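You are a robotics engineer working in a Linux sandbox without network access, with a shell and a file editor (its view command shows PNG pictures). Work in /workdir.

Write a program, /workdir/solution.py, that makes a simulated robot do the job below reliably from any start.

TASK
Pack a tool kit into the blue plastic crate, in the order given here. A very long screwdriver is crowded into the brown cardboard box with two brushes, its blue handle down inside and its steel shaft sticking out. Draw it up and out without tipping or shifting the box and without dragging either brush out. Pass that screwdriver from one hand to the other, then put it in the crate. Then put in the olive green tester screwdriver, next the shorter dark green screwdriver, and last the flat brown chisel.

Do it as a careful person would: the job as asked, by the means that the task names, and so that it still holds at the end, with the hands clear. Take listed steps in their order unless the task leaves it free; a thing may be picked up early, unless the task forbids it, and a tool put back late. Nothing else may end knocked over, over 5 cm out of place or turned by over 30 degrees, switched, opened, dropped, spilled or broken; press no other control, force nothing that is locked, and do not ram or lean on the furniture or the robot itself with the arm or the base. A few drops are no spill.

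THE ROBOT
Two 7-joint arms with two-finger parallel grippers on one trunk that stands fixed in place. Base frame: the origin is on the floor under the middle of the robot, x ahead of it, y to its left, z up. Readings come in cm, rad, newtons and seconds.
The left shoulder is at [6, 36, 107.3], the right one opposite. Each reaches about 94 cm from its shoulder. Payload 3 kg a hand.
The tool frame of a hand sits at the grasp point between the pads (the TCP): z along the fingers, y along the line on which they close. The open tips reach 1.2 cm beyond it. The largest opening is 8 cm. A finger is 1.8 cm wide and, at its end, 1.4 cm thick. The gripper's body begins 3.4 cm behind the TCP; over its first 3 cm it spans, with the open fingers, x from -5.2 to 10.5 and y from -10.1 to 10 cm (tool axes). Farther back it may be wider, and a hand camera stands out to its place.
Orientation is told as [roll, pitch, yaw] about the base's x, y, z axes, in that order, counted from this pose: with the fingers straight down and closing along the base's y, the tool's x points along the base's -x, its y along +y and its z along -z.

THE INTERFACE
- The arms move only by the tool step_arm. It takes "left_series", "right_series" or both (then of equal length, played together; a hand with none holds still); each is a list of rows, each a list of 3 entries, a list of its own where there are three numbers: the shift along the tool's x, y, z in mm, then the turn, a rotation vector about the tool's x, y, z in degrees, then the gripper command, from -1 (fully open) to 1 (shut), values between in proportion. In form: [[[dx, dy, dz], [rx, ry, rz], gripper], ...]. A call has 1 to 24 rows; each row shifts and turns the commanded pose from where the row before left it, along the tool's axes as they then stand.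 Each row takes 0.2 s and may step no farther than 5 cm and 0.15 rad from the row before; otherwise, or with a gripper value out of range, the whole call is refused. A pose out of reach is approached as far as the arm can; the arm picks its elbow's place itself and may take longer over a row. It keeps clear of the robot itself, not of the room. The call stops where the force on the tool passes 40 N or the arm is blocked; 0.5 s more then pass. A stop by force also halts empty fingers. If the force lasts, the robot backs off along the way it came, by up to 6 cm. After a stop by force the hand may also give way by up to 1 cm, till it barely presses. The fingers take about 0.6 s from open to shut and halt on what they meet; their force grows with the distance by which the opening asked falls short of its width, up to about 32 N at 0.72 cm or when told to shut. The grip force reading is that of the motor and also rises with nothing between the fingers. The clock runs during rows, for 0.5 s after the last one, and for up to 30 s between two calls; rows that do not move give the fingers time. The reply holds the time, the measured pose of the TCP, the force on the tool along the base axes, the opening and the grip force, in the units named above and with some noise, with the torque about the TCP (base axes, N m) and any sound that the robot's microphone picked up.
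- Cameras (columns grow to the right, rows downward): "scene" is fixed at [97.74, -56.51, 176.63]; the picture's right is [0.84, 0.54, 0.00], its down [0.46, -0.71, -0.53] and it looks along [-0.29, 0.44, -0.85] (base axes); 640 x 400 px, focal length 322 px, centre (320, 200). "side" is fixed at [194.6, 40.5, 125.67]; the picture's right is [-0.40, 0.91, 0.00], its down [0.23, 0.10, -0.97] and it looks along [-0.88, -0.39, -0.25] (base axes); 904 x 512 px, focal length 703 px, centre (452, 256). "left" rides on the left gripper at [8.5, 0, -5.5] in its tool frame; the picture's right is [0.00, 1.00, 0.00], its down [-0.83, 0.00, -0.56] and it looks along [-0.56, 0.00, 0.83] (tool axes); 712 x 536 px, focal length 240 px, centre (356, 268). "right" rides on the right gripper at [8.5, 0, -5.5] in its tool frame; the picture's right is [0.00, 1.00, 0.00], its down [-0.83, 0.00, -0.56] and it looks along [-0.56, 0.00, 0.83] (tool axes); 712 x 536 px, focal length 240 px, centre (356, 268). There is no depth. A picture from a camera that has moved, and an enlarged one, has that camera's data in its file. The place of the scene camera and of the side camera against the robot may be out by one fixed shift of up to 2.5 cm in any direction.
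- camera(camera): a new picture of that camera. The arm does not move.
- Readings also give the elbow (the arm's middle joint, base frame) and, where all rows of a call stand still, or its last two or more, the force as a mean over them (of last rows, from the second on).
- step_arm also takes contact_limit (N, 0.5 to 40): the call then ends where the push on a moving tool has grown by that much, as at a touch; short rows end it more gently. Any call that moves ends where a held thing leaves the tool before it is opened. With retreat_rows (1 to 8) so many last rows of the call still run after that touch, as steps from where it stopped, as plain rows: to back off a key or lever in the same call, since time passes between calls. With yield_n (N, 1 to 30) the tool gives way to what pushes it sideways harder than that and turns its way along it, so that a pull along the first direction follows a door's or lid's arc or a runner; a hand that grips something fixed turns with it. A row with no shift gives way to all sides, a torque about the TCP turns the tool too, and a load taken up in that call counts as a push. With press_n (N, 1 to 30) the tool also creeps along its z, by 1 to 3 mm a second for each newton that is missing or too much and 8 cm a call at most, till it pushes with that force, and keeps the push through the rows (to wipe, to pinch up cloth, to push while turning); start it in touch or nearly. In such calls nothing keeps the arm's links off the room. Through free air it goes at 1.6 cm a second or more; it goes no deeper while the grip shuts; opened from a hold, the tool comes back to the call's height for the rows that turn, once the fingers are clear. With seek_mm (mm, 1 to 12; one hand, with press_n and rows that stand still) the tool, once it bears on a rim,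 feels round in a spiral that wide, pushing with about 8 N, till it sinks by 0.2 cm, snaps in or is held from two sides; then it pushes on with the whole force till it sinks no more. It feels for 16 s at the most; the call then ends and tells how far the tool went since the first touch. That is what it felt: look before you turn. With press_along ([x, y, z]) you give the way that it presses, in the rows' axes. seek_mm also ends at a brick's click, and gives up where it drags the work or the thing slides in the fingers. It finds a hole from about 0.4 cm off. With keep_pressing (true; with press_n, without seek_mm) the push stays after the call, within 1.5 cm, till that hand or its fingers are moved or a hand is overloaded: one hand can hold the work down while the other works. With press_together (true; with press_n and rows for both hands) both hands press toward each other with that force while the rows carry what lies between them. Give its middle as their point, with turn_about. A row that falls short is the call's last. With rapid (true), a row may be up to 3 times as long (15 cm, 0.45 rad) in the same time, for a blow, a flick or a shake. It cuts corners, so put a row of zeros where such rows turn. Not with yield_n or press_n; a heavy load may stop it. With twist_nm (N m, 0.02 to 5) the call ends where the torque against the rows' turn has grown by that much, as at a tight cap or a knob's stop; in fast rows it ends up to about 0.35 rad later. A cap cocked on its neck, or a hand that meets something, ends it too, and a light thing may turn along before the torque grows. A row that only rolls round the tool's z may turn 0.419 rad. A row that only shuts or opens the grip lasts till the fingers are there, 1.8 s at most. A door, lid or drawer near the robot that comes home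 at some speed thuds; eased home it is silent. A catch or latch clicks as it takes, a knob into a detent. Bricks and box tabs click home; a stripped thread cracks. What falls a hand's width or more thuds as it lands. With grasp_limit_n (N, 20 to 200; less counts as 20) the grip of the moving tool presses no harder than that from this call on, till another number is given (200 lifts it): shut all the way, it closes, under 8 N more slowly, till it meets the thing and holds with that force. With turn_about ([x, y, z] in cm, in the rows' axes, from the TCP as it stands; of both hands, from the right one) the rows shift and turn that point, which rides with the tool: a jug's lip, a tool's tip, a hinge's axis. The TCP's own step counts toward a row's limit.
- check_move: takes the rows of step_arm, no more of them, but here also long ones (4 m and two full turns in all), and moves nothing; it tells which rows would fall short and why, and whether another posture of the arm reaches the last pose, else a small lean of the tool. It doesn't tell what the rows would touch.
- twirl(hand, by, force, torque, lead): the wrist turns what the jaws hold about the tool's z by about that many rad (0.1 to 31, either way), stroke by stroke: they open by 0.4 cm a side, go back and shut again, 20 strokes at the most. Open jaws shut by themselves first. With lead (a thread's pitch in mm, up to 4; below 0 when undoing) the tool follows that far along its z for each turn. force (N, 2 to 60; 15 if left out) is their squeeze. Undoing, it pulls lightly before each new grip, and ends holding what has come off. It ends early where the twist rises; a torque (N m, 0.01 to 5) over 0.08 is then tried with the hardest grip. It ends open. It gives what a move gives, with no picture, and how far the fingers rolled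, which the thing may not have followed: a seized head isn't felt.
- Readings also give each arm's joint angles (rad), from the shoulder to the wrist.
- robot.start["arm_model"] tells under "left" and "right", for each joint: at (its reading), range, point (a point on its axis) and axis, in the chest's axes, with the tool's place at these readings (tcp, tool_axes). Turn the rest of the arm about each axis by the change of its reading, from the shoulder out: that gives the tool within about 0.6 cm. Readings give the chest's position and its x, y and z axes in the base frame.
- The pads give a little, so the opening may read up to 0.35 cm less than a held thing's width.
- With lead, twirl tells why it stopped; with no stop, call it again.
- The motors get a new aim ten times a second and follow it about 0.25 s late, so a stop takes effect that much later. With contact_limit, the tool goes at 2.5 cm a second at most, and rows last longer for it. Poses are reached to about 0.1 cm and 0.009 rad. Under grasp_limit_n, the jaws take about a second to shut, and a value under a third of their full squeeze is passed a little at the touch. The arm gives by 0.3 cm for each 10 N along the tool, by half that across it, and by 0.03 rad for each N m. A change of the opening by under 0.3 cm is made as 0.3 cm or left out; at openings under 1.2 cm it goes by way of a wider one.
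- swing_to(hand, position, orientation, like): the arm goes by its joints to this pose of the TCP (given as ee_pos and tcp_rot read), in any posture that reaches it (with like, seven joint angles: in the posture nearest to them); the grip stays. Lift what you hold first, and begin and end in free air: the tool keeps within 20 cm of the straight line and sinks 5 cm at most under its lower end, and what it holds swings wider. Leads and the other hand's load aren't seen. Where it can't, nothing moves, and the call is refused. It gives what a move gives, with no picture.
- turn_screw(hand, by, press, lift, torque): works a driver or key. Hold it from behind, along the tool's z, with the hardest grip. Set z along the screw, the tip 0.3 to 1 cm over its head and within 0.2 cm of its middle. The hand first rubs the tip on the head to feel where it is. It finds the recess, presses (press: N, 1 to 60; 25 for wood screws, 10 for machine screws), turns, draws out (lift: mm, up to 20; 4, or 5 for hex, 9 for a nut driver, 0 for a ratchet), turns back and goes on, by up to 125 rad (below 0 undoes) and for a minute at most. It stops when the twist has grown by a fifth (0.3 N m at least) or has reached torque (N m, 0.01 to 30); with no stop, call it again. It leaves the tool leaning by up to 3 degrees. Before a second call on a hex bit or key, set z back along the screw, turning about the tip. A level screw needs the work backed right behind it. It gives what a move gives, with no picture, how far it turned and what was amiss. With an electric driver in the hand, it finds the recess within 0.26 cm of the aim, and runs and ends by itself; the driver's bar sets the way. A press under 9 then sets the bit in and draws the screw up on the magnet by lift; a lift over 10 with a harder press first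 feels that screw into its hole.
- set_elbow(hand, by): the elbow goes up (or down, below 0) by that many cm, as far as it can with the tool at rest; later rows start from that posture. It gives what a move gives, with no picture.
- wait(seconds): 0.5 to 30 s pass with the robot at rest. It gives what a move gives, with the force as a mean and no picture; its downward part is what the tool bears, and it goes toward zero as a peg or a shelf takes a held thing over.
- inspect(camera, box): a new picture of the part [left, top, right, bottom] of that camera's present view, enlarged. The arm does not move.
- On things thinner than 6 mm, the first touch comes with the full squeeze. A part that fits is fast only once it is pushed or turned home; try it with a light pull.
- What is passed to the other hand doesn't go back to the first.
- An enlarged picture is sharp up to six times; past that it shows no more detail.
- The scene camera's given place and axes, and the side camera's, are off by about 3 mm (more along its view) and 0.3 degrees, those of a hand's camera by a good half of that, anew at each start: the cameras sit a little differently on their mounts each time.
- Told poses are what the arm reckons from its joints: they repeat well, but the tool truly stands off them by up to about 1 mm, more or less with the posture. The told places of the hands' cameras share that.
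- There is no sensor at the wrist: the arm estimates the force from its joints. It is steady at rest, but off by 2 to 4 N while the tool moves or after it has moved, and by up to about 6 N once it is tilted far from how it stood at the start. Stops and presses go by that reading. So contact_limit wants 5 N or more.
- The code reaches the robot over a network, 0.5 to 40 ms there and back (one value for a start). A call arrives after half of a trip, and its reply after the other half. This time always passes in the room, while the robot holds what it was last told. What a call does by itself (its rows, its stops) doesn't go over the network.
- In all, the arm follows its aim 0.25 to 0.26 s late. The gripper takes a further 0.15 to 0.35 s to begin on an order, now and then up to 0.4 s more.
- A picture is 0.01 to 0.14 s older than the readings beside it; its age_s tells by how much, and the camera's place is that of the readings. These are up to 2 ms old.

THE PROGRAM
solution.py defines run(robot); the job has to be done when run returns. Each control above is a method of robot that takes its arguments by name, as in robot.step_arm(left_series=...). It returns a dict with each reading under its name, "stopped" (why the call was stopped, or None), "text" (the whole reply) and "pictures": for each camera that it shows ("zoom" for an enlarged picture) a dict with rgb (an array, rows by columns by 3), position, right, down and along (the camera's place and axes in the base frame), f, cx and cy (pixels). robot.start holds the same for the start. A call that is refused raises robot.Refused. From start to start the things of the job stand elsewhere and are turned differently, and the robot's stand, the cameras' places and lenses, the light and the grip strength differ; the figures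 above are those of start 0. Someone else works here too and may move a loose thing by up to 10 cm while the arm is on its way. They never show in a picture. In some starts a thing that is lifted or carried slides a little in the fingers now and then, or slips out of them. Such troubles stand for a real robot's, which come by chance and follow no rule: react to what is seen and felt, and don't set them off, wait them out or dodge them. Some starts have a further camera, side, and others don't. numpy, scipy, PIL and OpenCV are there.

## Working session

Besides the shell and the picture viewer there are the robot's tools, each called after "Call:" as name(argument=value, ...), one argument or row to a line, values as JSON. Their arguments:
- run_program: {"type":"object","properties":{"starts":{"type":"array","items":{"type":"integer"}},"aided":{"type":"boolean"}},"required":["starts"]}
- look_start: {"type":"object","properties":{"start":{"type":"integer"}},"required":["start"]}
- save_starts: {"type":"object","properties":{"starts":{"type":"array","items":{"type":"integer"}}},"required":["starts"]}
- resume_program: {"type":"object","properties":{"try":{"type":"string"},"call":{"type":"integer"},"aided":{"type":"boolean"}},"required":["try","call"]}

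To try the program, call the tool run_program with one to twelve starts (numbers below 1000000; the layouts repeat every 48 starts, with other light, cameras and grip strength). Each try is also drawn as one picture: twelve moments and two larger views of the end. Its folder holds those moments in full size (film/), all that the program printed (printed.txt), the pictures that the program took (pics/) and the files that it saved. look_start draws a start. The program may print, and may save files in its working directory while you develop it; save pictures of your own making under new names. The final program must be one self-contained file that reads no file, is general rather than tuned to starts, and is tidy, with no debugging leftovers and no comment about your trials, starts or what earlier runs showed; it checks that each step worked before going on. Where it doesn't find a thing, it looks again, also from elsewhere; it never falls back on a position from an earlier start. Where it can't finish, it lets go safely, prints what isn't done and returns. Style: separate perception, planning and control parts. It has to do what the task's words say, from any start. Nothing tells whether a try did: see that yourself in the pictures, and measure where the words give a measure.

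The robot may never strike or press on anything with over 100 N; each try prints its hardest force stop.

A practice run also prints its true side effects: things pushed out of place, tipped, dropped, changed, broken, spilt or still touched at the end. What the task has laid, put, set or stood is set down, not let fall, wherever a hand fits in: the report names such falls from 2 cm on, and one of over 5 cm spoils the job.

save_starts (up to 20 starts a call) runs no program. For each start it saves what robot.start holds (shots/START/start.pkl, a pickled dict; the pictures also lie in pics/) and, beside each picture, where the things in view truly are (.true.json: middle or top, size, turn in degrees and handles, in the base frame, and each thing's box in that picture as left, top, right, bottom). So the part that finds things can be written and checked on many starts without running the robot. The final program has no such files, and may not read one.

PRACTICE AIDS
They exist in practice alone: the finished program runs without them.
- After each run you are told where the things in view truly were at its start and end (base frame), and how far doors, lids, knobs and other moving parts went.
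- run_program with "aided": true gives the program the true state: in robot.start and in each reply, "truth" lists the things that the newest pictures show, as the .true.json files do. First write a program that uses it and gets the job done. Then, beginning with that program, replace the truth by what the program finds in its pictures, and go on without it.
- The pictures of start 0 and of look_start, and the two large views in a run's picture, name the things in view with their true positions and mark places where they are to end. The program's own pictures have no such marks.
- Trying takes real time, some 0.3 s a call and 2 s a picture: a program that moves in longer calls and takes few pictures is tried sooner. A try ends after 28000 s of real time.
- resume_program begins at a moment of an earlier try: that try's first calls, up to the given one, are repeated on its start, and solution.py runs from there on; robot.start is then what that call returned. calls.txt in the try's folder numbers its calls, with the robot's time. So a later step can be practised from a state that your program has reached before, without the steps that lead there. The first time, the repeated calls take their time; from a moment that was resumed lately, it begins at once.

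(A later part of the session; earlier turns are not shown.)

```bash
cd /workdir && cat src/d_control.py src/e_job.py
```

```text
# =============================================================================
# Control
# =============================================================================

class Rig:
    """Moves the arms, works the grippers and takes pictures; keeps the newest readings."""
    MOST_ROWS = 24
    TOUCH = 7.0

    def __init__(self, robot):
        self.robot, self.reading = robot, robot.start
        chest = pose(np.array(robot.start["chest axes"]).T, robot.start["chest position"])
        self.arms = {hand: Arm(hand, robot.start["arm_model"][hand], chest) for hand in SIDE}
        self.asked = {hand: FULL_OPENING for hand in SIDE}
        self.casts = {hand: 0.0 for hand in SIDE}
        self.first = {hand: (self.tcp(hand), self.view(hand, robot.start["pictures"][hand])) for hand in SIDE}
        self.casts = {hand: colour_cast(view) for hand, (_, view) in self.first.items()}

    def tcp(self, hand):
        rot = Rotation.from_euler("xyz", self.reading[hand + "_tcp_rot"]).as_matrix()
        return pose(rot @ FINGERS_DOWN, self.reading[hand + "_ee_pos"])

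    def opening(self, hand):
        return self.reading[hand + "_gripper_width"]

    def body(self, hand):
        """The balls of an arm and its hand as they stand."""
        T = self.tcp(hand)
        return np.vstack([place_balls(T, hand_balls(self.opening(hand))), self.arms[hand].posture(T)[0]])

    def view(self, hand, picture):
        view = View(picture, self.casts[hand])
        view.blank_hand(self.tcp(hand), self.opening(hand))
        view.blank_balls(view.clear, self.body(OTHER[hand]))
        return view

    def look(self, hand, points=None):
        """A view from a hand's camera: all of it, or enlarged to show the given points."""
        if points is None:
            return self.view(hand, self.robot.camera(camera=hand)["pictures"][hand])
        first_tcp, first_view = self.first[hand]
        size = np.array(first_view.size)
        pixels = np.clip(first_view.project(carry(first_tcp @ inverse(self.tcp(hand)), points)), 0, size)
        extent = size * np.clip((np.ptp(pixels, axis=0) / size).max(), 0.17, 0.95)
        corner = np.clip((pixels.min(0) + pixels.max(0) - extent) / 2, 0, size - extent)
        box = np.r_[corner, corner + extent].astype(int).tolist()
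        return self.view(hand, self.robot.inspect(camera=hand, box=box)["pictures"]["zoom"])

    def rows(self, hand, poses):
        """The rows that lead a hand from the first of the poses through the others."""
        steps = inverse(poses[:-1]) @ poses[1:]
        turns = Rotation.from_matrix(steps[:, :3, :3]).as_rotvec(degrees=True)
        grip = 1 - 2 * self.asked[hand] / FULL_OPENING
        return [[(10 * step[:3, 3]).tolist(), turn.tolist(), grip] for step, turn in zip(steps, turns)]

    def leg(self, hand, goal):
        """Coordinates of the hand as it stands and of a goal, less than a half turn apart."""
        start, goal = coordinates(self.tcp(hand)), coordinates(goal)
        goal[5] = start[5] + wrap(goal[5] - start[5])
        return start, goal

    def send(self, series, **limits):
        self.reading = self.robot.step_arm(**{hand + "_series": rows for hand, rows in series.items()}, **limits)
        return self.reading["stopped"]

    def glide(self, goals, pace=1.0):
        """Takes one hand or both straight to their goals, easing in and out."""
        while True:
            legs = {hand: self.leg(hand, goal) for hand, goal in goals.items()}
            need = max(np.max(np.array(leg_size(*leg)) / (3.0, 0.095)) for leg in legs.values()) / pace + 1
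            parts = int(np.ceil(need / self.MOST_ROWS))
            t = np.linspace(0, 1, int(np.ceil(need / parts)) + 1)[:, None]
            poses = {hand: from_coordinates(a + (b - a) * t * t * (3 - 2 * t) / parts) for hand, (a, b) in legs.items()}
            stopped = self.send({hand: self.rows(hand, poses[hand]) for hand in goals})
            if stopped:
                raise Setback(f"a move was stopped: {stopped}")
            for hand in goals:
                distance, angle = gap(self.tcp(hand), poses[hand][-1])
                if distance > 1.5 or angle > 0.12:
                    raise Setback(f"the {hand} hand fell short")
            if parts == 1:
                return

    def feel(self, hand, goal, step=0.5):
        """Takes a hand slowly toward a goal; tells why it stopped on the way, if it did."""
        a, b = self.leg(hand, goal)
        count = np.clip(np.ceil(np.max(np.array(leg_size(a, b)) / (step, 0.05))), 1, self.MOST_ROWS)
        poses = from_coordinates(np.linspace(a, b, int(count) + 1))
        return self.send({hand: self.rows(hand, poses)}, contact_limit=self.TOUCH)

    def creep(self, hand, goal, tolerance=0.25):
        """Takes a hand slowly to a goal and tells whether it got there. A touch that holds it up
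        twice running, farther from the goal than the tolerance, is a setback."""
        for _ in range(4):
            before = gap(self.tcp(hand), goal)[0]
            stopped = self.feel(hand, goal)
            left = gap(self.tcp(hand), goal)[0]
            if left < (0.25 if stopped else 0.5):
                return True
            if before - left < 0.5:
                break
        if left > tolerance:
            raise Setback(f"the {hand} hand was held up {left:.1f} cm short")
        return False

    def touch_down(self, hand, goal, early=0.0):
        """Brings a hand down to where it should touch; tells how much higher it did, or None."""
        if self.creep(hand, shifted(goal, 0.9 * EZ), early) and not self.feel(hand, shifted(goal, -0.8 * EZ), 0.15):
            return None
        return self.tcp(hand)[2, 3] - goal[2, 3]

    def grip(self, hand, opening):
        self.asked[hand] = float(np.clip(opening, 0, FULL_OPENING))
        self.send({hand: self.rows(hand, np.array([self.tcp(hand)] * 2))})


# =============================================================================
# The job
# =============================================================================

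GIVER, PACKER = "right", "left"
PARKING = {hand: hand_pose((44, SIDE[hand] * 46, 116), -SIDE[hand] * 1.0, -0.5) for hand in SIDE}
SURVEY = {"left": hand_pose((66, 14, 120), 0, 0.05), "right": hand_pose((66, -26, 120), 0, 0.05)}
SURVEY_CROSS = np.array([(5.5, 0, 0), (0, 4, 0), (-4, 0, 0), (0, -6, 0), (0, 0, 0)])
SURVEY_SHIFTS = np.array([(0, 0, 0), (4, 10, 2), (-6, 4, 5)])
MOST_STEPS = 16


class Job:
    """Packs the kit tool by tool; after a setback it looks again and goes on from what it finds."""

    def __init__(self, robot):
        self.rig = Rig(robot)
        self.room = self.planner = self.hold = self.packer_grips = None
        self.last_seen = {}
        self.passed = False
        self.packed = []

    # ---- looking ------------------------------------------------------------

    def survey_from(self, shift):
        views = {hand: [] for hand in SIDE}
        for step in SURVEY_CROSS:
            self.rig.glide({hand: shifted(SURVEY[hand], shift + step) for hand in SIDE})
            for hand in SIDE:
                views[hand].append(self.rig.look(hand))
        points, colours = zip(*(stereo_cloud(cross[-1], cross[:-1]) for cross in views.values()))
        return build_room(np.vstack(points), np.vstack(colours), views["left"][::2] + views["right"][-1:])

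    def survey(self):
        """Builds the room's model and notes where the tools lie."""
        for shift in SURVEY_SHIFTS:
            try:
                self.room = self.survey_from(shift)
                break
            except Setback as setback:
                print(f"Survey: {setback}; looking from elsewhere.")
        else:
            raise Setback("the bench with the crate was not found")
        self.planner = Planner(self.rig.arms, self.room)
        centres = {hand: np.r_[self.rig.tcp(hand)[:2, 3], self.room.level] for hand in SIDE}
        views = [self.rig.look(hand, patch(centre, (25, 28))) for hand, centre in centres.items()]
        for tool in KIT:
            self.note(tool, sight_tool(views, self.room, tool, np.array([60, 0, self.room.level]), np.array([40, 55])))

    def note(self, tool, sightings):
        """Enters the best sighting of a tool in the room's model, or strikes the tool from it."""
        self.room.tools.pop(tool, None)
        if sightings and sightings[0].score > LEAST_SCORE:
            self.room.tools[tool] = sightings[0].pose
            self.last_seen[tool] = tool.point(sightings[0].pose)
        return self.room.tools.get(tool)

    def look_over(self, target, eyes):
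        """A view down on a place, from whichever hand has the better way to it."""
        rig, options = self.rig, []
        for hand in SIDE:
            with suppress(Setback):
                T, price = self.planner.overlook(hand, rig.tcp(hand), target, rig.body(OTHER[hand]), eyes)
                options.append((price, hand, T))
        if not options:
            raise Setback("no hand can look at the place")
        _, hand, T = min(options, key=lambda option: option[0])
        rig.grip(hand, FULL_OPENING)
        self.travel(hand, T)
        view = rig.look(hand, patch(target, (24, 24)))
        eyes.append(view.eye)
        return view

    def locate(self, tool):
        """Where a tool lies; if that is not known, the hands look for it from place to place."""
        places = [self.last_seen[tool][:2]] * 2 if tool in self.last_seen else []
        places += [(60, -12), self.room.crate[:2, 3], (60, -36), (56, 14), (84, -24), (84, 0), (56, 40)] * 2
        eyes = []
        for place in places:
            if tool in self.room.tools:
                return self.room.tools[tool]
            target = np.r_[place, self.room.level]
            with suppress(Setback):
                self.note(tool, sight_tool([self.look_over(target, eyes)], self.room, tool, target, 28))
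        raise Halt(f"the {tool.name} was not found")

    def review_grip(self, from_here=False):
        """Has the free hand's camera measure how the held tool sits; tells whether that has changed."""
        rig, hold = self.rig, self.hold
        tcp, watcher = rig.tcp(hold.hand), OTHER[hold.hand]
        if not from_here:
            self.travel(watcher, self.planner.side_view(rig.tcp(watcher), hold, tcp, rig.body(hold.hand)))
        ends = carry(tcp, hold.ends())
        margin = 3 + 0.2 * hold.lever
        sighting = sight_held(rig.look(watcher, corners(ends.min(0) - margin, ends.max(0) + margin)), hold, tcp)
        self.check_hold()
        seen = Hold(hold.hand, hold.tool, inverse(tcp) @ sighting.pose)
        changed = sighting.score > LEAST_SCORE and np.linalg.norm(seen.ends() - hold.ends(), axis=1).max() > 0.7
        if changed:
            self.hold = seen
        return changed

    # ---- moving -------------------------------------------------------------

    def check_hold(self):
        """Makes sure that the fingers still hold the tool."""
        hold = self.hold
        if hold and self.rig.opening(hold.hand) < 0.5 * min(width for _, _, width in hold.tool.grips):
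            self.last_seen[hold.tool] = hold.tool.point(self.rig.tcp(hold.hand) @ hold.grip, hold.tool.balance)
            self.hold = None
            raise Setback(f"the {hold.tool.name} slipped out of the {hold.hand} hand")

    def travel(self, hand, goal):
        rig, hold, other = self.rig, self.hold, self.rig.body(OTHER[hand])
        if np.sum(gap(rig.tcp(hand), goal)) < 0.05:
            return
        if hold and hold.hand != hand:
            hold, other = None, np.vstack([other, hold.balls(rig.tcp(hold.hand))])
        opening = max(rig.opening(hand), rig.asked[hand])
        for T in self.planner.route(hand, rig.tcp(hand), goal, opening, hold, other):
            rig.glide({hand: T}, 0.8 if hold else 1.0)
            self.check_hold()

    def park(self, hand):
        if gap(self.rig.tcp(hand), PARKING[hand])[0] > 2:
            self.rig.asked[hand] = FULL_OPENING
            self.travel(hand, PARKING[hand])

    # ---- the steps ----------------------------------------------------------

    def choose_pick(self, tool, T):
        """The way to take a tool: for passing it, for laying it in the crate, or for laying it nearer."""
        planner = self.planner
        if tool is LONG and not self.passed:
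            self.packer_grips = planner.stowing_grips(PACKER, tool)
            return planner.pick(GIVER, tool, T, planner.MEETING_BOUNDS,
                                lambda hold, p: planner.meeting_cost(hold, self.packer_grips, p))[0]
        options = []
        with suppress(Setback):
            options.append(planner.pick(PACKER, tool, T, planner.stow_bounds(tool), planner.stow_cost))
        for hand in () if options and options[0][1] < 5 else (PACKER,) if tool is LONG else (GIVER, PACKER):
            with suppress(Setback):
                pick, price = planner.pick(hand, tool, T, planner.rest_bounds(tool),
                                           lambda hold, p: planner.rest_cost(hold, p, PACKER))
                options.append((pick, price + 5 + 30 * (hand == PACKER)))
        if not options:
            raise Setback(f"there is no clear way to take the {tool.name}")
        return min(options, key=lambda option: option[1])[0]

    def fetch(self, tool):
        """Takes a tool up, unless a close look shows that it no longer lies as it did."""
        rig, room = self.rig, self.room
        expected = self.locate(tool)
        pick = self.choose_pick(tool, expected)
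        hand = pick.hand
        self.park(OTHER[hand])
        rig.asked[hand] = float(pick.opening)
        planned = pick.grasp(expected, room.floor(tool.point(expected)))[0]
        self.travel(hand, backed(planned, STAND_OFF))
        T = self.note(tool, sight_again(rig.look(hand), room, tool, expected))
        if T is None:
            raise Setback(f"the {tool.name} is not where it was seen")
        if tool.flat and T[:3, 0] @ expected[:3, 0] < 0:
            T = T @ pose(spin(EZ, np.pi), tool.length * EX)
        grasp, hold = pick.grasp(T, room.floor(tool.point(T)))
        distance, angle = gap(grasp, planned)
        if distance > 2.0 or angle > 0.25 or not self.planner.still_clear(pick, T):
            return
        rig.glide({hand: backed(grasp, STAND_OFF - 2)})
        error = rig.touch_down(hand, shifted(grasp, -SKIM * EZ))
        if error is not None:
            rig.glide({hand: shifted(rig.tcp(hand), SKIM * EZ)})
        rig.grip(hand, 0)
        if not -0.45 < rig.opening(hand) - hold.width < 0.5 + 4 * abs(pick.way[3]):
            found = rig.opening(hand)
            rig.grip(hand, pick.opening)
            raise Setback(f"the fingers closed to {found:.1f} cm, not on the {tool.name}")
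        self.hold = hold
        del room.tools[tool]
        room.relevel(error or 0.0)
        rig.creep(hand, shifted(rig.tcp(hand), LIFT * EZ))
        self.check_hold()
        if tool is LONG:
            self.review_grip()

    def hand_over(self):
        """Passes the held tool to the other hand."""
        rig, planned = self.rig, self.hold
        giver, taker, tool = planned.hand, OTHER[planned.hand], planned.tool
        giving, taking, taken = self.planner.meet(planned, self.packer_grips, rig.tcp(giver))
        opening = float(taken.width + 3.5)
        if separation(rig.body(taker), place_balls(giving, HAND)) < 15:
            self.park(taker)
        self.travel(giver, giving)
        rig.asked[taker] = opening
        self.travel(taker, backed(taking, STAND_OFF))
        self.review_grip(from_here=True)
        taking = rig.tcp(giver) @ self.hold.grip @ inverse(giving @ planned.grip) @ taking
        if gap(backed(taking, STAND_OFF), rig.tcp(taker))[0] > 4:
            return
        rig.glide({taker: backed(taking, STAND_OFF - 2)})
        rig.creep(taker, taking, 0.6)
        self.check_hold()
        rig.grip(taker, 0)
        if abs(rig.opening(taker) - taken.width) > 0.45:
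            rig.grip(taker, opening)
            raise Setback(f"the {taker} hand did not get hold of the {tool.name}")
        self.hold, self.passed = taken, True
        rig.grip(giver, planned.width + 3.5)
        rig.creep(giver, backed(rig.tcp(giver), STAND_OFF))
        self.check_hold()

    def set_down(self, berth):
        """Lowers the held tool to its berth, lets go and rises; tells where the tool should now lie."""
        rig, hold = self.rig, self.hold
        hand, tool, opening = hold.hand, hold.tool, hold.width + RELEASE_GAP
        if berth.gap > 0.3:
            rig.creep(hand, berth.tcp, 1.0)
        elif rig.touch_down(hand, shifted(berth.tcp, -berth.gap * EZ), 1.2) is not None:
            rig.glide({hand: shifted(rig.tcp(hand), (SKIM + abs(berth.tcp[2, 1]) * RELEASE_GAP / 2) * EZ)})
        self.check_hold()
        T = rig.tcp(hand) @ hold.grip
        rig.grip(hand, opening)
        self.hold = None
        self.room.tools[tool] = tool.lying_at(tool.point(T), heading(T), self.room.floor(tool.point(T)))
        rig.creep(hand, shifted(berth.tcp, berth.rise * EZ))
        return self.room.tools[tool]

    def lay_nearer(self):
        """Lays the held tool on the open bench, where the packing hand can take it well."""
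        hand = self.hold.hand
        berth = self.planner.rest(self.hold, self.rig.tcp(hand), PACKER)
        self.travel(hand, shifted(berth.tcp, berth.rise * EZ))
        self.set_down(berth)

    def stow(self):
        """Lays the held tool in the crate."""
        hand, tool = self.hold.hand, self.hold.tool
        try:
            berth = self.planner.stow(self.hold, self.rig.tcp(hand))
        except Setback:
            return self.lay_nearer()
        if gap(self.rig.tcp(hand), berth.tcp)[0] > 30:
            self.park(OTHER[hand])
        self.travel(hand, shifted(berth.tcp, berth.rise * EZ))
        if self.review_grip():
            return
        expected = self.set_down(berth)
        if self.note(tool, sight_again(self.rig.look(hand), self.room, tool, expected)) is None:
            self.room.tools[tool] = expected
        self.packed.append(tool)

    def recover(self):
        """After a setback, draws the empty hands back from whatever they are near."""
        with suppress(Setback):
            self.check_hold()
        for hand in SIDE:
            T = self.rig.tcp(hand)
            if not (self.hold and self.hold.hand == hand) and T[2, 3] < self.room.level + CRATE_SIZE[2]:
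                self.rig.grip(hand, max(self.rig.opening(hand), self.rig.asked[hand]))
                with suppress(Setback):
                    self.rig.creep(hand, shifted(T, 6 * EZ) if self.room.in_crate(T[:3, 3]) else backed(T, 8))

    def pack(self, tool):
        for _ in range(MOST_STEPS):
            try:
                if self.hold is None:
                    self.fetch(tool)
                elif self.hold.hand == PACKER:
                    self.stow()
                elif tool is LONG:
                    self.hand_over()
                else:
                    self.lay_nearer()
            except Setback as setback:
                print(f"Setback: {setback}.")
                self.recover()
            if tool in self.packed:
                print(f"The {tool.name} is in the crate.")
                return
        raise Halt(f"the {tool.name} could not be packed")

    def finish(self):
        """Lays down what is still held and takes the hands out of the way."""
        if self.hold:
            with suppress(Setback):
                self.lay_nearer()
        for hand in SIDE:
            with suppress(Setback):
                self.park(hand)


def run(robot):
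    job = Job(robot)
    try:
        job.survey()
        for tool in KIT:
            job.pack(tool)
    except (Halt, Setback) as reason:
        print(f"Stopped: {reason}.")
        print("Not packed: " + ", ".join(tool.name for tool in KIT if tool not in job.packed) + ".")
    if job.room:
        job.finish()
```

```bash
cd /workdir && cat dev/x_log.py dev/build.py dev/ed.py dev/t_plan.py dev/tab.py dev/show.py
```

```text
import pickle as _pk, time as _tm, functools as _ft, traceback as _tb
np.set_printoptions(precision=2, suppress=True, linewidth=200)
_print = print
_LOG = []
def print(*a):
    _LOG.append(" ".join(str(x) for x in a))
    if not str(a[0]).startswith((" ", "==")): _print("t%.0f" % _S["t"], *a)
_S = {"n": 0, "rec": [], "truth": None}
class _Proxy:
    def __init__(s, r): s._r = r; s.start = r.start; _S["truth"] = r.start.get("truth"); _S["t"] = r.start["t"]
    def __getattr__(s, name):
        f = getattr(s._r, name)
        def call(**kw):
            r = f(**kw); _S["n"] += 1
            if r.get("truth"): _S["truth"] = r["truth"]
            if "t" in r: _S["t"] = r["t"]
            if name == "step_arm":
                for h in SIDE:
                    if h + "_series" in kw:
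                        print("    #%d t%.0f %s %dr%s" % (_S["n"], r["t"], h[0], len(kw[h + "_series"]), " c" if "contact_limit" in kw else ""),
                              r[h + "_ee_pos"], np.round(r[h + "_tcp_rot"], 2), "w", r[h + "_gripper_width"], "F", r[h + "_ft_force"], (r["stopped"] or "")[:110],
                              [l for l in r["text"].splitlines() if "sound" in l.lower() or "heard" in l.lower()] or "")
                        if "contact_limit" not in kw and hasattr(_S.get("rig"), "arms") and len(kw[h + "_series"]) > 3:
                            T = pose(Rotation.from_euler("xyz", r[h + "_tcp_rot"]).as_matrix() @ FINGERS_DOWN, r[h + "_ee_pos"])
                            _S["rec"].append(("posture", h, T, r[h + "_joint angles"], r[h + "_elbow"]))
            elif name in ("camera", "inspect"): print("    #%d %s" % (_S["n"], name), kw)
            else: print("    #%d %s" % (_S["n"], name), r["text"][:200])
            return r
        return call
def _slim(v):
    return dict(eye=v.eye, matrix=v.matrix, focal=v.focal, rgb=cv2.imencode(".png", v.rgb)[1], clear=np.packbits(v.clear > 0), cast=getattr(v, "cast", 0))
_vi = View.__init__
def _vinit(self, picture, cast=0.0): _vi(self, picture, cast); self.cast = cast
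View.__init__ = _vinit
def _true(tool):
    for t in _S["truth"] or []:
        n = t["name"]
        if (n == "screwdriver" and tool is (LONG if t["size"][0] > 20 else SHORT)) or (n == "tester screwdriver" and tool is TESTER) or (n == "cold chisel" and tool is CHISEL):
            return t["centre"], t["yaw"], t["tilt"]
def _wrap(owner, name, after=None):
    f = owner[name] if isinstance(owner, dict) else getattr(owner, name)
    @_ft.wraps(f)
    def g(*a, **k):
        t0 = _tm.process_time()
        if after is None: print("==", name, *[x.name for x in a if isinstance(x, Tool)])
        out = f(*a, **k)
        if after: after(out, _tm.process_time() - t0, *a, **k)
        return out
    if isinstance(owner, dict): owner[name] = g
    else: setattr(owner, name, g)
def _desc(tool, s): return "%s %.0f s%.2f v%.2f" % (tool.point(s.pose), np.degrees(heading(s.pose)), s.score, s.shown)
def _a_sight(out, dt, views, room, tool, centre, span, expected=None):
    print("  sight", tool.name, " | ".join(_desc(tool, s) for s in out[:3]), "true", _true(tool), "%.1fs" % dt)
    _S["rec"].append(("sight", [_slim(v) for v in views], dict(level=room.level, crate=room.crate.copy(), tools={t.name: T.copy() for t, T in room.tools.items()}), tool.name, centre, span, expected, _true(tool)))
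def _a_again(out, dt, view, room, tool, T):
    print("  again", tool.name, " | ".join(_desc(tool, s) for s in out[:3]), "expected", tool.point(T), "true", _true(tool), "%.1fs" % dt)
    _S["rec"].append(("again", [_slim(view)], dict(level=room.level, crate=room.crate.copy(), tools={t.name: T.copy() for t, T in room.tools.items()}), tool.name, T, _true(tool)))
_wrap(globals(), "sight_again", _a_again)
def _a_held(out, dt, view, hold, tcp, *a):
    views = [view]
    if out is not None: print("  held", hold.tool.name, "expected", hold.tool.point(tcp @ hold.grip), "seen", _desc(hold.tool, out), "turn %.1f" % np.degrees(gap(out.pose, tcp @ hold.grip)[1]), "true", _true(hold.tool), "%.1fs" % dt)
    _S["rec"].append(("held", [_slim(v) for v in views], hold.hand, hold.tool.name, hold.grip.copy(), tcp, _true(hold.tool)))
def _a_room(room, dt, *a):
    print("  room level %.2f crate" % room.level, room.crate[:2, 3], "%.1f" % np.degrees(heading(room.crate)), "box", None if room.box is None else (room.box[:2, 3], round(np.degrees(heading(room.box)))), len(room.clutter), "%.0fs" % dt)
    _S["rec"].append(("room", room.level, room.outline, room.crate.copy(), None if room.box is None else room.box.copy(), room.clutter.astype(np.float32), room.brush))
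_wrap(globals(), "sight_tool", _a_sight); _wrap(globals(), "sight_held", _a_held); _wrap(globals(), "build_room", _a_room)
for _n in ("fetch", "hand_over", "stow", "lay_nearer", "recover", "finish"): _wrap(Job, _n)
_wrap(Planner, "search", lambda out, dt, s, c, b, what: print("  plan", what, out[0], "cost %.1f %.1fs" % (out[1], dt)))
_wrap(Planner, "route", lambda out, dt, s, hand, *a: print("  route", hand, len(out), "%.1fs" % dt))
_wrap(Rig, "__init__", lambda out, dt, s, r: _S.update(rig=s))
_run = run
def run(robot):
    try: _run(_Proxy(robot))
    except Exception: print(_tb.format_exc())
    _pk.dump(_S["rec"], open("rec.pkl", "wb"))
    open("log.txt", "w").write("\n".join(_LOG) + "\n")
import glob,sys
parts=sorted(glob.glob('/workdir/src/*.py'))
src=''.join(open(p).read() for p in parts)
open('/workdir/dev/core.py','w').write(src)
extra=''.join('\n\n'+open('/workdir/dev/'+a).read() for a in sys.argv[1:])
open('/workdir/solution.py','w').write(src+extra)
print(len(src.splitlines()),'lines')
def edit(path, pairs):
    path='/workdir/src/'+path
    s=open(path).read()
    for p in pairs:
        if len(p)==2:
            assert s.count(p[0])==1,(path,p[0],s.count(p[0])); s=s.replace(p[0],p[1])
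        else:
            assert s.count(p[0])==1,(path,p[0],s.count(p[0]))
            a=s.index(p[0]); b=s.index(p[1],a) if p[1] else len(s); s=s[:a]+p[2]+s[b:]
    open(path,'w').write(s)
import sys,time,pickle
sys.path.insert(0,'/workdir/dev')
from core import *
from tab import truth
from t_perc import true_room,NAMES
np.set_printoptions(precision=2,suppress=True,linewidth=200)
def setup(i):
    T=truth(i); s=pickle.load(open(f'/workdir/shots/{i}/start.pkl','rb'))
    chest=pose(np.array(s['chest axes']).T,s['chest position'])
    arms={h:Arm(h,s['arm_model'][h],chest) for h in SIDE}
    room=true_room(T)
    for tool in KIT:
        t=T[NAMES[tool]]; room.tools[tool]=tool.lying_at(np.array(t['centre']),np.radians(t['yaw']),75.)
    return Planner(arms,room),room
def desc(P,hold,b):
    poses=np.stack([shifted(b.tcp,EZ*b.rise*k) for k in (0,.33,.67,1)])
    sl=P.slacks(hold.hand,poses,hold.width+RELEASE_GAP).min(0)
    T=b.tcp@hold.grip; t=hold.tool
    fall=t.point(T,t.balance)[2]-(76.2+t.lying-t.slope*t.balance)
    balls=hold.balls(b.tcp)
    return 'lean %2.0f fall %.1f reach %.1f hand %.1f arm %.1f load %.1f tools %.1f'%(np.degrees(lean(b.tcp)),fall,sl[0]/2,sl[3],sl[4],P.clearance(balls),min(9,P.tool_clearance(np.vstack([balls,place_balls(b.tcp,hand_balls(hold.width+RELEASE_GAP))]),t)))
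def lay(room,hold,b):
    T=b.tcp@hold.grip; room.tools[hold.tool]=hold.tool.lying_at(hold.tool.point(T),heading(T),room.floor(hold.tool.point(T)))
if __name__=='__main__':
  for i in map(int,sys.argv[1:]):
    P,room=setup(i); t0=time.time()
    try:
        grips=P.stowing_grips('left',LONG); t1=time.time()
        pick,price=P.pick('right',LONG,room.tools[LONG],P.MEETING_BOUNDS,lambda h,p:P.meeting_cost(h,grips,p)); t2=time.time()
        tcp,hold=pick.grasp(room.tools[LONG],75.)
        g,t,taken=P.meet(hold,grips,tcp); t3=time.time()
        b=P.stow(taken,t); t4=time.time()
        print(i,'grips',grips[1],'pick',pick.way,'%.1f'%price,'take %.1f'%taken.place,'g',coordinates(g),'t',coordinates(t),'times %.0f %.0f %.0f %.0f'%(t1-t0,t2-t1,t3-t2,t4-t3))
        print('   long ',desc(P,taken,b)); lay(room,taken,b)
        for tool in KIT[1:]:
            t0=time.time()
            try: pick,price=P.pick('left',tool,room.tools[tool],P.stow_bounds(tool),P.stow_cost)
            except Setback: price=999
            tag='direct %.1f'%price
            if price>8:
                try:
                    pk,pr=P.pick('right',tool,room.tools[tool],P.rest_bounds(tool),lambda h,p:P.rest_cost(h,p,'left'))
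                    tag+=' relay %.1f'%pr
                    if pr+3<price:
                        tcp,hold=pk.grasp(room.tools[tool],75.); b=P.rest(hold,tcp,'left'); lay(room,hold,b)
                        pick,price=P.pick('left',tool,room.tools[tool],P.stow_bounds(tool),P.stow_cost); tag+=' then %.1f'%price
                except Setback as e:
                    if price==999: raise
            tcp,hold=pick.grasp(room.tools[tool],75.); b=P.stow(hold,tcp)
            print('  ',tool.name[:5],desc(P,hold,b),tag,pick.way,'%.0fs'%(time.time()-t0)); lay(room,hold,b)
    except Setback as e: print(i,'FAIL',e)
import json,glob,pickle,sys
def truth(i):
    T={}
    for f in glob.glob(f'/workdir/shots/{i}/pics/*.true.json'):
        for t in json.load(open(f))['things']:
            n=t['name']
            if n=='screwdriver': n='long' if t['size'][0]>20 else 'short'
            T[n]=t
    return T
if __name__=='__main__':
  for i in range(60):
    T=truth(i)
    s=pickle.load(open(f'shots/{i}/start.pkl','rb'))
    o=f'{i:2d} '
    for n in ['long','box','resale crate','tester screwdriver','short','cold chisel']:
        t=T.get(n)
        if t is None: o+=f'| {n[:4]} -- '; continue
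        c=t.get('centre',t.get('top'))
        o+=f"|{n[:2]} {c[0]:.0f},{c[1]:.0f},{c[2]:.1f} {t['yaw']:.0f}"+(f" t{t['tilt']}" if n=='long' else '')
    print(o, 'side' in s, [k for k in T if k not in ['long','box','resale crate','tester screwdriver','short','cold chisel','plastic crate']])
import sys,cv2
sys.path.insert(0,'/workdir/dev')
from mont import mont
run=sys.argv[1]; ims=[]
for n in sys.argv[2:]:
    im=cv2.imread(f'/workdir/runs/{run}/{n}.png' if '/' in n else f'/workdir/runs/{run}/pics/{n}.png'); cv2.putText(im,n,(5,25),0,0.8,(0,255,255),2); ims.append(im)
cv2.imwrite('/workdir/dev/m1.png',mont(ims,min(3,len(ims)),min(1700,712*len(ims))))
```

Call:
run_program(
  starts=[1,4,9,10,12,13],
  aided=true,
)

```text
start 1: the program ran to its end; ended at 407 s after 163 calls; force stops 1, the hardest at 40 N; side effects: none; picture: runs/011_start1/film.png
truly, at the start (base frame, cm): screwdriver middle [81.7, -25.6, 76.1], turned -90.0 degrees; resale crate top [70.7, 31.3, 76.2], turned -93.0 degrees; tester screwdriver middle [60.5, -1.9, 75.7], turned 63.0 degrees; screwdriver middle [69.9, -10.0, 75.8], turned -54.0 degrees; cold chisel middle [61.5, -22.2, 75.5], turned 96.0 degrees; box middle [107.6, -15.4, 82.5], turned -113.0 degrees; plastic crate middle [70.7, 31.3, 83.5], turned -93.0 degrees
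truly, at the end (base frame, cm): screwdriver middle [72.9, 31.1, 77.2], turned 62.0 degrees; resale crate top [70.7, 31.3, 76.2], turned -93.0 degrees; tester screwdriver middle [66.9, 40.0, 76.9], turned 124.0 degrees; screwdriver middle [76.7, 21.0, 76.9], turned -40.0 degrees; cold chisel middle [64.0, 29.8, 76.7], turned 27.0 degrees; box middle [107.6, -15.4, 82.5], turned -113.0 degrees
t62 Setback: the fingers closed to 2.4 cm, not on the long screwdriver.
t101 Setback: there is no clear route for the left hand.
t187 The long screwdriver is in the crate.
t212 Setback: a move was stopped: stopped in row 4 (left hand): the held thing left the tool; the commanded pose is now the measured one.
t269 The tester screwdriver is in the crate.
t290 Setback: the fingers closed to 0.0 cm, not on the short screwdriver.
t296 Setback: the short screwdriver is not where it was seen.
t344 The short screwdriver is in the crate.
t397 The chisel is in the crate.

start 4: the program ran to its end; ended at 410 s after 142 calls; force stops 0; side effects: chisel was dropped, not set down; cold chisel was let fall 18 cm into its place; picture: runs/011_start4/film.png
truly, at the start (base frame, cm): screwdriver middle [76.7, -30.6, 76.1], turned -90.0 degrees; resale crate top [86.3, 27.3, 76.2], turned -178.0 degrees; tester screwdriver middle [58.5, -9.0, 75.7], turned -168.0 degrees; screwdriver middle [66.5, -15.1, 75.8], turned -162.0 degrees; cold chisel middle [55.6, -28.5, 75.5], turned -117.0 degrees; box middle [84.7, -1.0, 82.7], turned -66.0 degrees
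truly, at the end (base frame, cm): screwdriver middle [86.5, 28.9, 77.2], turned 29.0 degrees; resale crate top [86.3, 27.3, 76.2], turned -178.0 degrees; tester screwdriver middle [75.5, 27.5, 76.9], turned -137.0 degrees; screwdriver middle [84.3, 33.8, 76.9], turned 84.0 degrees; cold chisel middle [94.8, 19.9, 76.7], turned -41.0 degrees; box middle [84.7, -0.8, 82.7], turned -66.0 degrees
t166 The long screwdriver is in the crate.
t229 The tester screwdriver is in the crate.
t303 The short screwdriver is in the crate.
t356 Setback: there is no clear way to lay the chisel on the bench.
t356 Setback: there is no clear way to lay the chisel on the bench.
t356 Setback: there is no clear way to lay the chisel on the bench.
t356 Setback: there is no clear way to lay the chisel on the bench.
t356 Setback: there is no clear way to lay the chisel on the bench.
t356 Setback: there is no clear way to lay the chisel on the bench.
t356 Setback: there is no clear way to lay the chisel on the bench.
t356 Setback: there is no clear way to lay the chisel on the bench.
t356 Setback: there is no clear way to lay the chisel on the bench.
t356 Setback: there is no clear way to lay the chisel on the bench.
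t356 Setback: there is no clear way to lay the chisel on the bench.
t356 Setback: there is no clear way to lay the chisel on the bench.
t356 Setback: there is no clear way to lay the chisel on the bench.
t356 Stopped: the chisel could not be packed.
t356 Not packed: chisel.

start 9: the program ran to its end; ended at 389 s after 140 calls; force stops 0; side effects: none; picture: runs/011_start9/film.png
truly, at the start (base frame, cm): screwdriver middle [76.3, -30.5, 76.0], turned -89.0 degrees; resale crate top [74.5, 24.2, 76.2], turned -153.0 degrees; tester screwdriver middle [60.7, -18.3, 75.7], turned 174.0 degrees; screwdriver middle [57.3, -10.9, 75.8], turned -45.0 degrees; cold chisel middle [51.7, -34.1, 75.5], turned -69.0 degrees; box middle [93.7, -24.4, 82.5], turned 4.0 degrees; plastic crate middle [74.5, 24.2, 83.5], turned -153.0 degrees
truly, at the end (base frame, cm): screwdriver middle [75.3, 23.2, 77.2], turned -122.0 degrees; resale crate top [74.5, 24.2, 76.2], turned -153.0 degrees; tester screwdriver middle [64.4, 22.3, 76.9], turned 170.0 degrees; screwdriver middle [82.2, 20.8, 76.9], turned -87.0 degrees; cold chisel middle [64.5, 16.0, 76.7], turned -132.0 degrees; box middle [93.7, -24.4, 82.5], turned 4.0 degrees
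t157 The long screwdriver is in the crate.
t212 The tester screwdriver is in the crate.
t273 The short screwdriver is in the crate.
t321 Setback: the right hand fell short.
t340 Setback: the left hand was held up 3.0 cm short.
t377 The chisel is in the crate.

start 10: the program ran to its end; ended at 300 s after 115 calls; force stops 0; side effects: none; picture: runs/011_start10/film.png
truly, at the start (base frame, cm): screwdriver middle [76.7, -25.6, 76.1], turned -90.0 degrees; resale crate top [77.0, 23.0, 76.2], turned 0.0 degrees; tester screwdriver middle [50.6, 6.0, 75.7], turned -81.0 degrees; screwdriver middle [50.9, -11.8, 75.8], turned -62.0 degrees; cold chisel middle [61.5, -4.2, 75.5], turned -123.0 degrees; box middle [87.6, -3.3, 82.5], turned -22.0 degrees
truly, at the end (base frame, cm): screwdriver middle [77.1, 22.5, 77.2], turned -33.0 degrees; resale crate top [77.0, 23.0, 76.2], turned 0.0 degrees; tester screwdriver middle [71.4, 18.1, 76.9], turned -67.0 degrees; screwdriver middle [85.4, 23.8, 76.9], turned -45.0 degrees; cold chisel middle [78.1, 27.4, 76.7], turned -54.0 degrees; box middle [87.6, -3.3, 82.5], turned -22.0 degrees
t136 The long screwdriver is in the crate.
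t188 The tester screwdriver is in the crate.
t237 The short screwdriver is in the crate.
t294 The chisel is in the crate.

start 12: the program ran to its end; ended at 179 s after 57 calls; force stops 0; side effects: none; picture: runs/011_start12/film.png
truly, at the start (base frame, cm): screwdriver middle [76.7, -30.6, 76.1], turned -90.0 degrees; resale crate top [83.0, 20.4, 76.2], turned -168.0 degrees; tester screwdriver middle [52.1, -1.9, 75.7], turned -31.0 degrees; screwdriver middle [59.4, -16.9, 75.8], turned -104.0 degrees; cold chisel middle [57.7, -37.8, 75.5], turned 70.0 degrees; box middle [98.7, -31.9, 82.5], turned 172.0 degrees
truly, at the end (base frame, cm): screwdriver middle [65.8, -23.2, 76.0], turned -93.0 degrees; resale crate top [83.0, 20.4, 76.2], turned -168.0 degrees; tester screwdriver middle [52.1, -1.9, 75.7], turned -31.0 degrees; screwdriver middle [59.4, -16.9, 75.8], turned -104.0 degrees; cold chisel middle [57.7, -37.8, 75.5], turned 70.0 degrees; box middle [98.7, -31.9, 82.5], turned 172.0 degrees
t67 Setback: the left hand fell short.
t75 Setback: the left hand fell short.
t78 Setback: there is no clear route for the left hand.
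t82 Setback: there is no clear route for the left hand.
t88 Setback: there is no clear route for the left hand.
t93 Setback: there is no clear route for the left hand.
t98 Setback: there is no clear route for the left hand.
t102 Setback: there is no clear route for the left hand.
t106 Setback: there is no clear route for the left hand.
t110 Setback: there is no clear route for the left hand.
t114 Setback: there is no clear route for the left hand.
t134 Setback: the left hand fell short.
t146 Setback: there is no clear route for the left hand.
t149 Setback: there is no clear route for the left hand.
t153 Setback: there is no clear route for the left hand.
t158 Setback: there is no clear route for the left hand.
t158 Stopped: the long screwdriver could not be packed.
t158 Not packed: long screwdriver, tester screwdriver, short screwdriver, chisel.

start 13: the program ran to its end; ended at 316 s after 119 calls; force stops 0; side effects: none; picture: runs/011_start13/film.png
truly, at the start (base frame, cm): screwdriver middle [76.7, -25.6, 76.1], turned -90.0 degrees; resale crate top [74.9, 30.5, 76.2], turned -84.0 degrees; tester screwdriver middle [58.4, -4.5, 75.7], turned -164.0 degrees; screwdriver middle [54.0, 1.7, 75.8], turned 3.0 degrees; cold chisel middle [52.8, -16.9, 75.5], turned -141.0 degrees; box middle [98.2, -22.4, 82.5], turned -18.0 degrees
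truly, at the end (base frame, cm): screwdriver middle [74.7, 30.0, 77.2], turned -50.0 degrees; resale crate top [74.9, 30.5, 76.2], turned -84.0 degrees; tester screwdriver middle [70.9, 19.9, 76.9], turned -132.0 degrees; screwdriver middle [77.8, 39.2, 76.9], turned 50.0 degrees; cold chisel middle [68.5, 27.8, 76.7], turned 171.0 degrees; box middle [98.2, -22.4, 82.5], turned -18.0 degrees
t68 Setback: the left hand fell short.
t138 The long screwdriver is in the crate.
t194 The tester screwdriver is in the crate.
t248 The short screwdriver is in the crate.
t306 The chisel is in the crate.
```

```bash
cd /workdir && head -75 runs/011_start12/log.txt | cut -c1-220
```

```text
    #1 t3 l 10r [71.55, 14.04, 119.93] [-0.    0.05 -0.  ] w 8.0 F [0.6, -1.5, -0.9]  
    #1 t3 r 10r [71.53, -25.96, 119.89] [-0.    0.05 -0.  ] w 8.0 F [-0.5, 0.1, 1.3]  
    #2 camera {'camera': 'left'}
    #3 camera {'camera': 'right'}
    #4 t4 l 4r [65.97, 17.89, 120.09] [0.   0.05 0.  ] w 8.0 F [1.4, -0.2, -0.2]  
    #4 t4 r 4r [65.95, -22.02, 120.09] [0.   0.05 0.  ] w 8.0 F [-0.2, 0.3, 0.0]  
    #5 camera {'camera': 'left'}
    #6 camera {'camera': 'right'}
    #7 t5 l 3r [62.05, 14.02, 119.91] [0.   0.05 0.  ] w 8.0 F [1.3, -0.9, -1.9]  
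    #7 t5 r 3r [62.04, -26.06, 119.99] [ 0.    0.05 -0.  ] w 8.0 F [1.2, -0.1, 1.1]  
    #8 camera {'camera': 'left'}
    #9 camera {'camera': 'right'}
    #10 t7 l 4r [65.91, 7.98, 120.04] [ 0.    0.05 -0.  ] w 8.0 F [0.9, 1.0, -1.9]  
    #10 t7 r 4r [65.97, -32.0, 120.03] [-0.    0.05 -0.  ] w 8.0 F [0.5, 1.4, 0.1]  
    #11 camera {'camera': 'left'}
    #12 camera {'camera': 'right'}
    #13 t8 l 4r [66.01, 14.04, 120.01] [-0.    0.05 -0.  ] w 8.0 F [1.7, -1.5, -1.6]  
    #13 t8 r 4r [66.0, -25.99, 119.97] [ 0.    0.05 -0.  ] w 8.0 F [0.5, -0.4, 0.4]  
    #14 camera {'camera': 'left'}
    #15 camera {'camera': 'right'}
  room level 75.40 crate [82.78 20.84] 12.1 box (array([ 98.25, -31.25]), 172) 15233 11s
    #16 inspect {'camera': 'left', 'box': [158, 0, 551, 295]}
    #17 inspect {'camera': 'right', 'box': [159, 0, 547, 292]}
  sight long screwdriver [ 76.54 -30.01  76.41] -90 s0.70 v1.00 | [ 76.49 -30.01  76.41] -90 s0.68 v0.68 | [75.61 -1.96 76.41] 93 s0.36 v0.84 true ([76.7, -30.6, 76.1], -90.0, 2) 0.2s
  sight tester screwdriver [51.98 -1.42 76.11] -30 s0.72 v1.00 | [51.87 -1.64 76.11] -31 s0.65 v1.00 | [47.17  1.13 76.11] 150 s0.42 v0.82 true ([52.1, -1.9, 75.7], -31.0, 0) 0.2s
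  sight short screwdriver [ 59.18 -16.69  76.16] -104 s0.65 v1.00 | [ 59.22 -16.24  76.16] -104 s0.60 v1.00 | [ 60.25 -12.2   76.16] 77 s0.34 v1.00 true ([59.4, -16.9, 75.8], -104.0, 0) 0.2s
  sight chisel [ 57.43 -37.45  75.95] 71 s0.52 v1.00 | [ 87.47 -50.8   75.95] 153 s0.39 v0.86 | [ 58.38 -46.27  75.95] 97 s0.23 v1.00 true ([57.7, -37.8, 75.5], 70.0, 1) 4.9s
== fetch long screwdriver
  plan take the long screwdriver [  2.21   0.31  -0.09   0.    53.35 -20.66  16.54  -1.56  -0.7    0.8    0.66] cost 2.9 1.4s
  route left 1 0.1s
    #18 t48 l 18r [43.86, 45.87, 116.21] [-0.  -0.5 -1. ] w 8.0 F [2.6, 0.1, -1.5]  
  route right 1 0.1s
    #19 t52 r 19r [76.48, -12.79, 87.74] [-0.    0.1   1.58] w 5.5 F [0.4, -0.5, 0.0]  
    #20 camera {'camera': 'right'}
  again long screwdriver [ 76.54 -30.41  76.41] -90 s0.76 v0.64 expected [ 76.54 -30.01  76.41] true ([76.7, -30.6, 76.1], -90.0, 2) 0.0s
    #21 t53 r 2r [76.49, -13.41, 85.71] [-0.    0.1   1.58] w 5.5 F [0.0, -0.2, 0.0]  
    #22 t57 r 17r c [76.53, -14.15, 77.6] [0.   0.09 1.57] w 5.5 F [1.0, 0.6, 0.5]  
    #23 t60 r 12r c [76.58, -14.16, 76.34] [0.   0.1  1.56] w 5.5 F [0.1, 0.3, 0.0] stopped in row 12 (right hand): the force on the tool changed by as much as was asked; the commanded pose now  
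    #24 t61 r 2r [76.48, -14.17, 76.46] [0.   0.1  1.56] w 5.5 F [0.3, 0.4, -1.1]  
    #25 t62 r 1r [76.47, -14.17, 76.46] [0.   0.1  1.57] w 2.98 F [-0.3, 0.3, -0.6]  
    #26 t64 r 7r c [76.51, -14.15, 79.98] [0.   0.09 1.58] w 2.98 F [0.1, 0.4, -1.9]  
  plan look [32.   26.02 98.53 -0.89 -0.7 ] cost 1.8 0.2s
  route left 1 0.1s
    #27 t67 l 11r [35.34, 31.65, 103.41] [ 0.01 -0.64 -0.93] w 8.0 F [0.8, 1.7, 0.1]  
Setback: the left hand fell short.
== recover
== hand_over
  plan pass the long screwdriver [ 54.67 -20.87  12.34  -1.56  -0.77   0.8    0.9 ] cost 2.4 1.1s
  route right 1 0.1s
    #28 t72 r 12r [54.42, -12.01, 87.29] [0.78 0.09 1.67] w 2.98 F [-1.1, 0.6, -1.8]  
  route left 3 2.1s
    #29 t75 l 13r [36.12, 27.64, 103.56] [ 0.19 -0.6  -1.19] w 4.2 F [2.3, 1.1, -0.3]  
Setback: the left hand fell short.
== recover
== hand_over
  plan pass the long screwdriver [ 56.81 -24.25  11.63  -1.55  -0.73   0.85   0.82] cost 1.7 1.2s
  route right 1 0.1s
    #30 t78 r 3r [56.53, -15.45, 86.5] [0.74 0.1  1.68] w 2.98 F [-0.6, 1.6, -1.4]  
Setback: there is no clear route for the left hand.
== recover
== hand_over
  plan pass the long screwdriver [ 57.51 -25.    10.89  -1.53  -0.73   0.86   1.  ] cost 1.7 1.3s
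  route right 1 0.1s
    #31 t82 r 2r [56.97, -16.14, 85.81] [0.73 0.1  1.7 ] w 2.98 F [-1.2, 1.7, -1.3]  
Setback: there is no clear route for the left hand.
== recover
== hand_over
  plan pass the long screwdriver [ 58.21 -24.29  22.88  -1.48  -0.61   0.9    0.79] cost 2.5 1.4s
  route right 1 0.1s
    #32 t88 r 6r [57.18, -15.58, 97.77] [0.62 0.11 1.75] w 2.98 F [-0.7, 0.0, -1.9]  
Setback: there is no clear route for the left hand.
== recover
== hand_over
  plan pass the long screwdriver [ 57.1  -25.    11.42  -1.51  -0.73   0.83   0.86] cost 1.9 1.0s
  route right 1 0.1s
```

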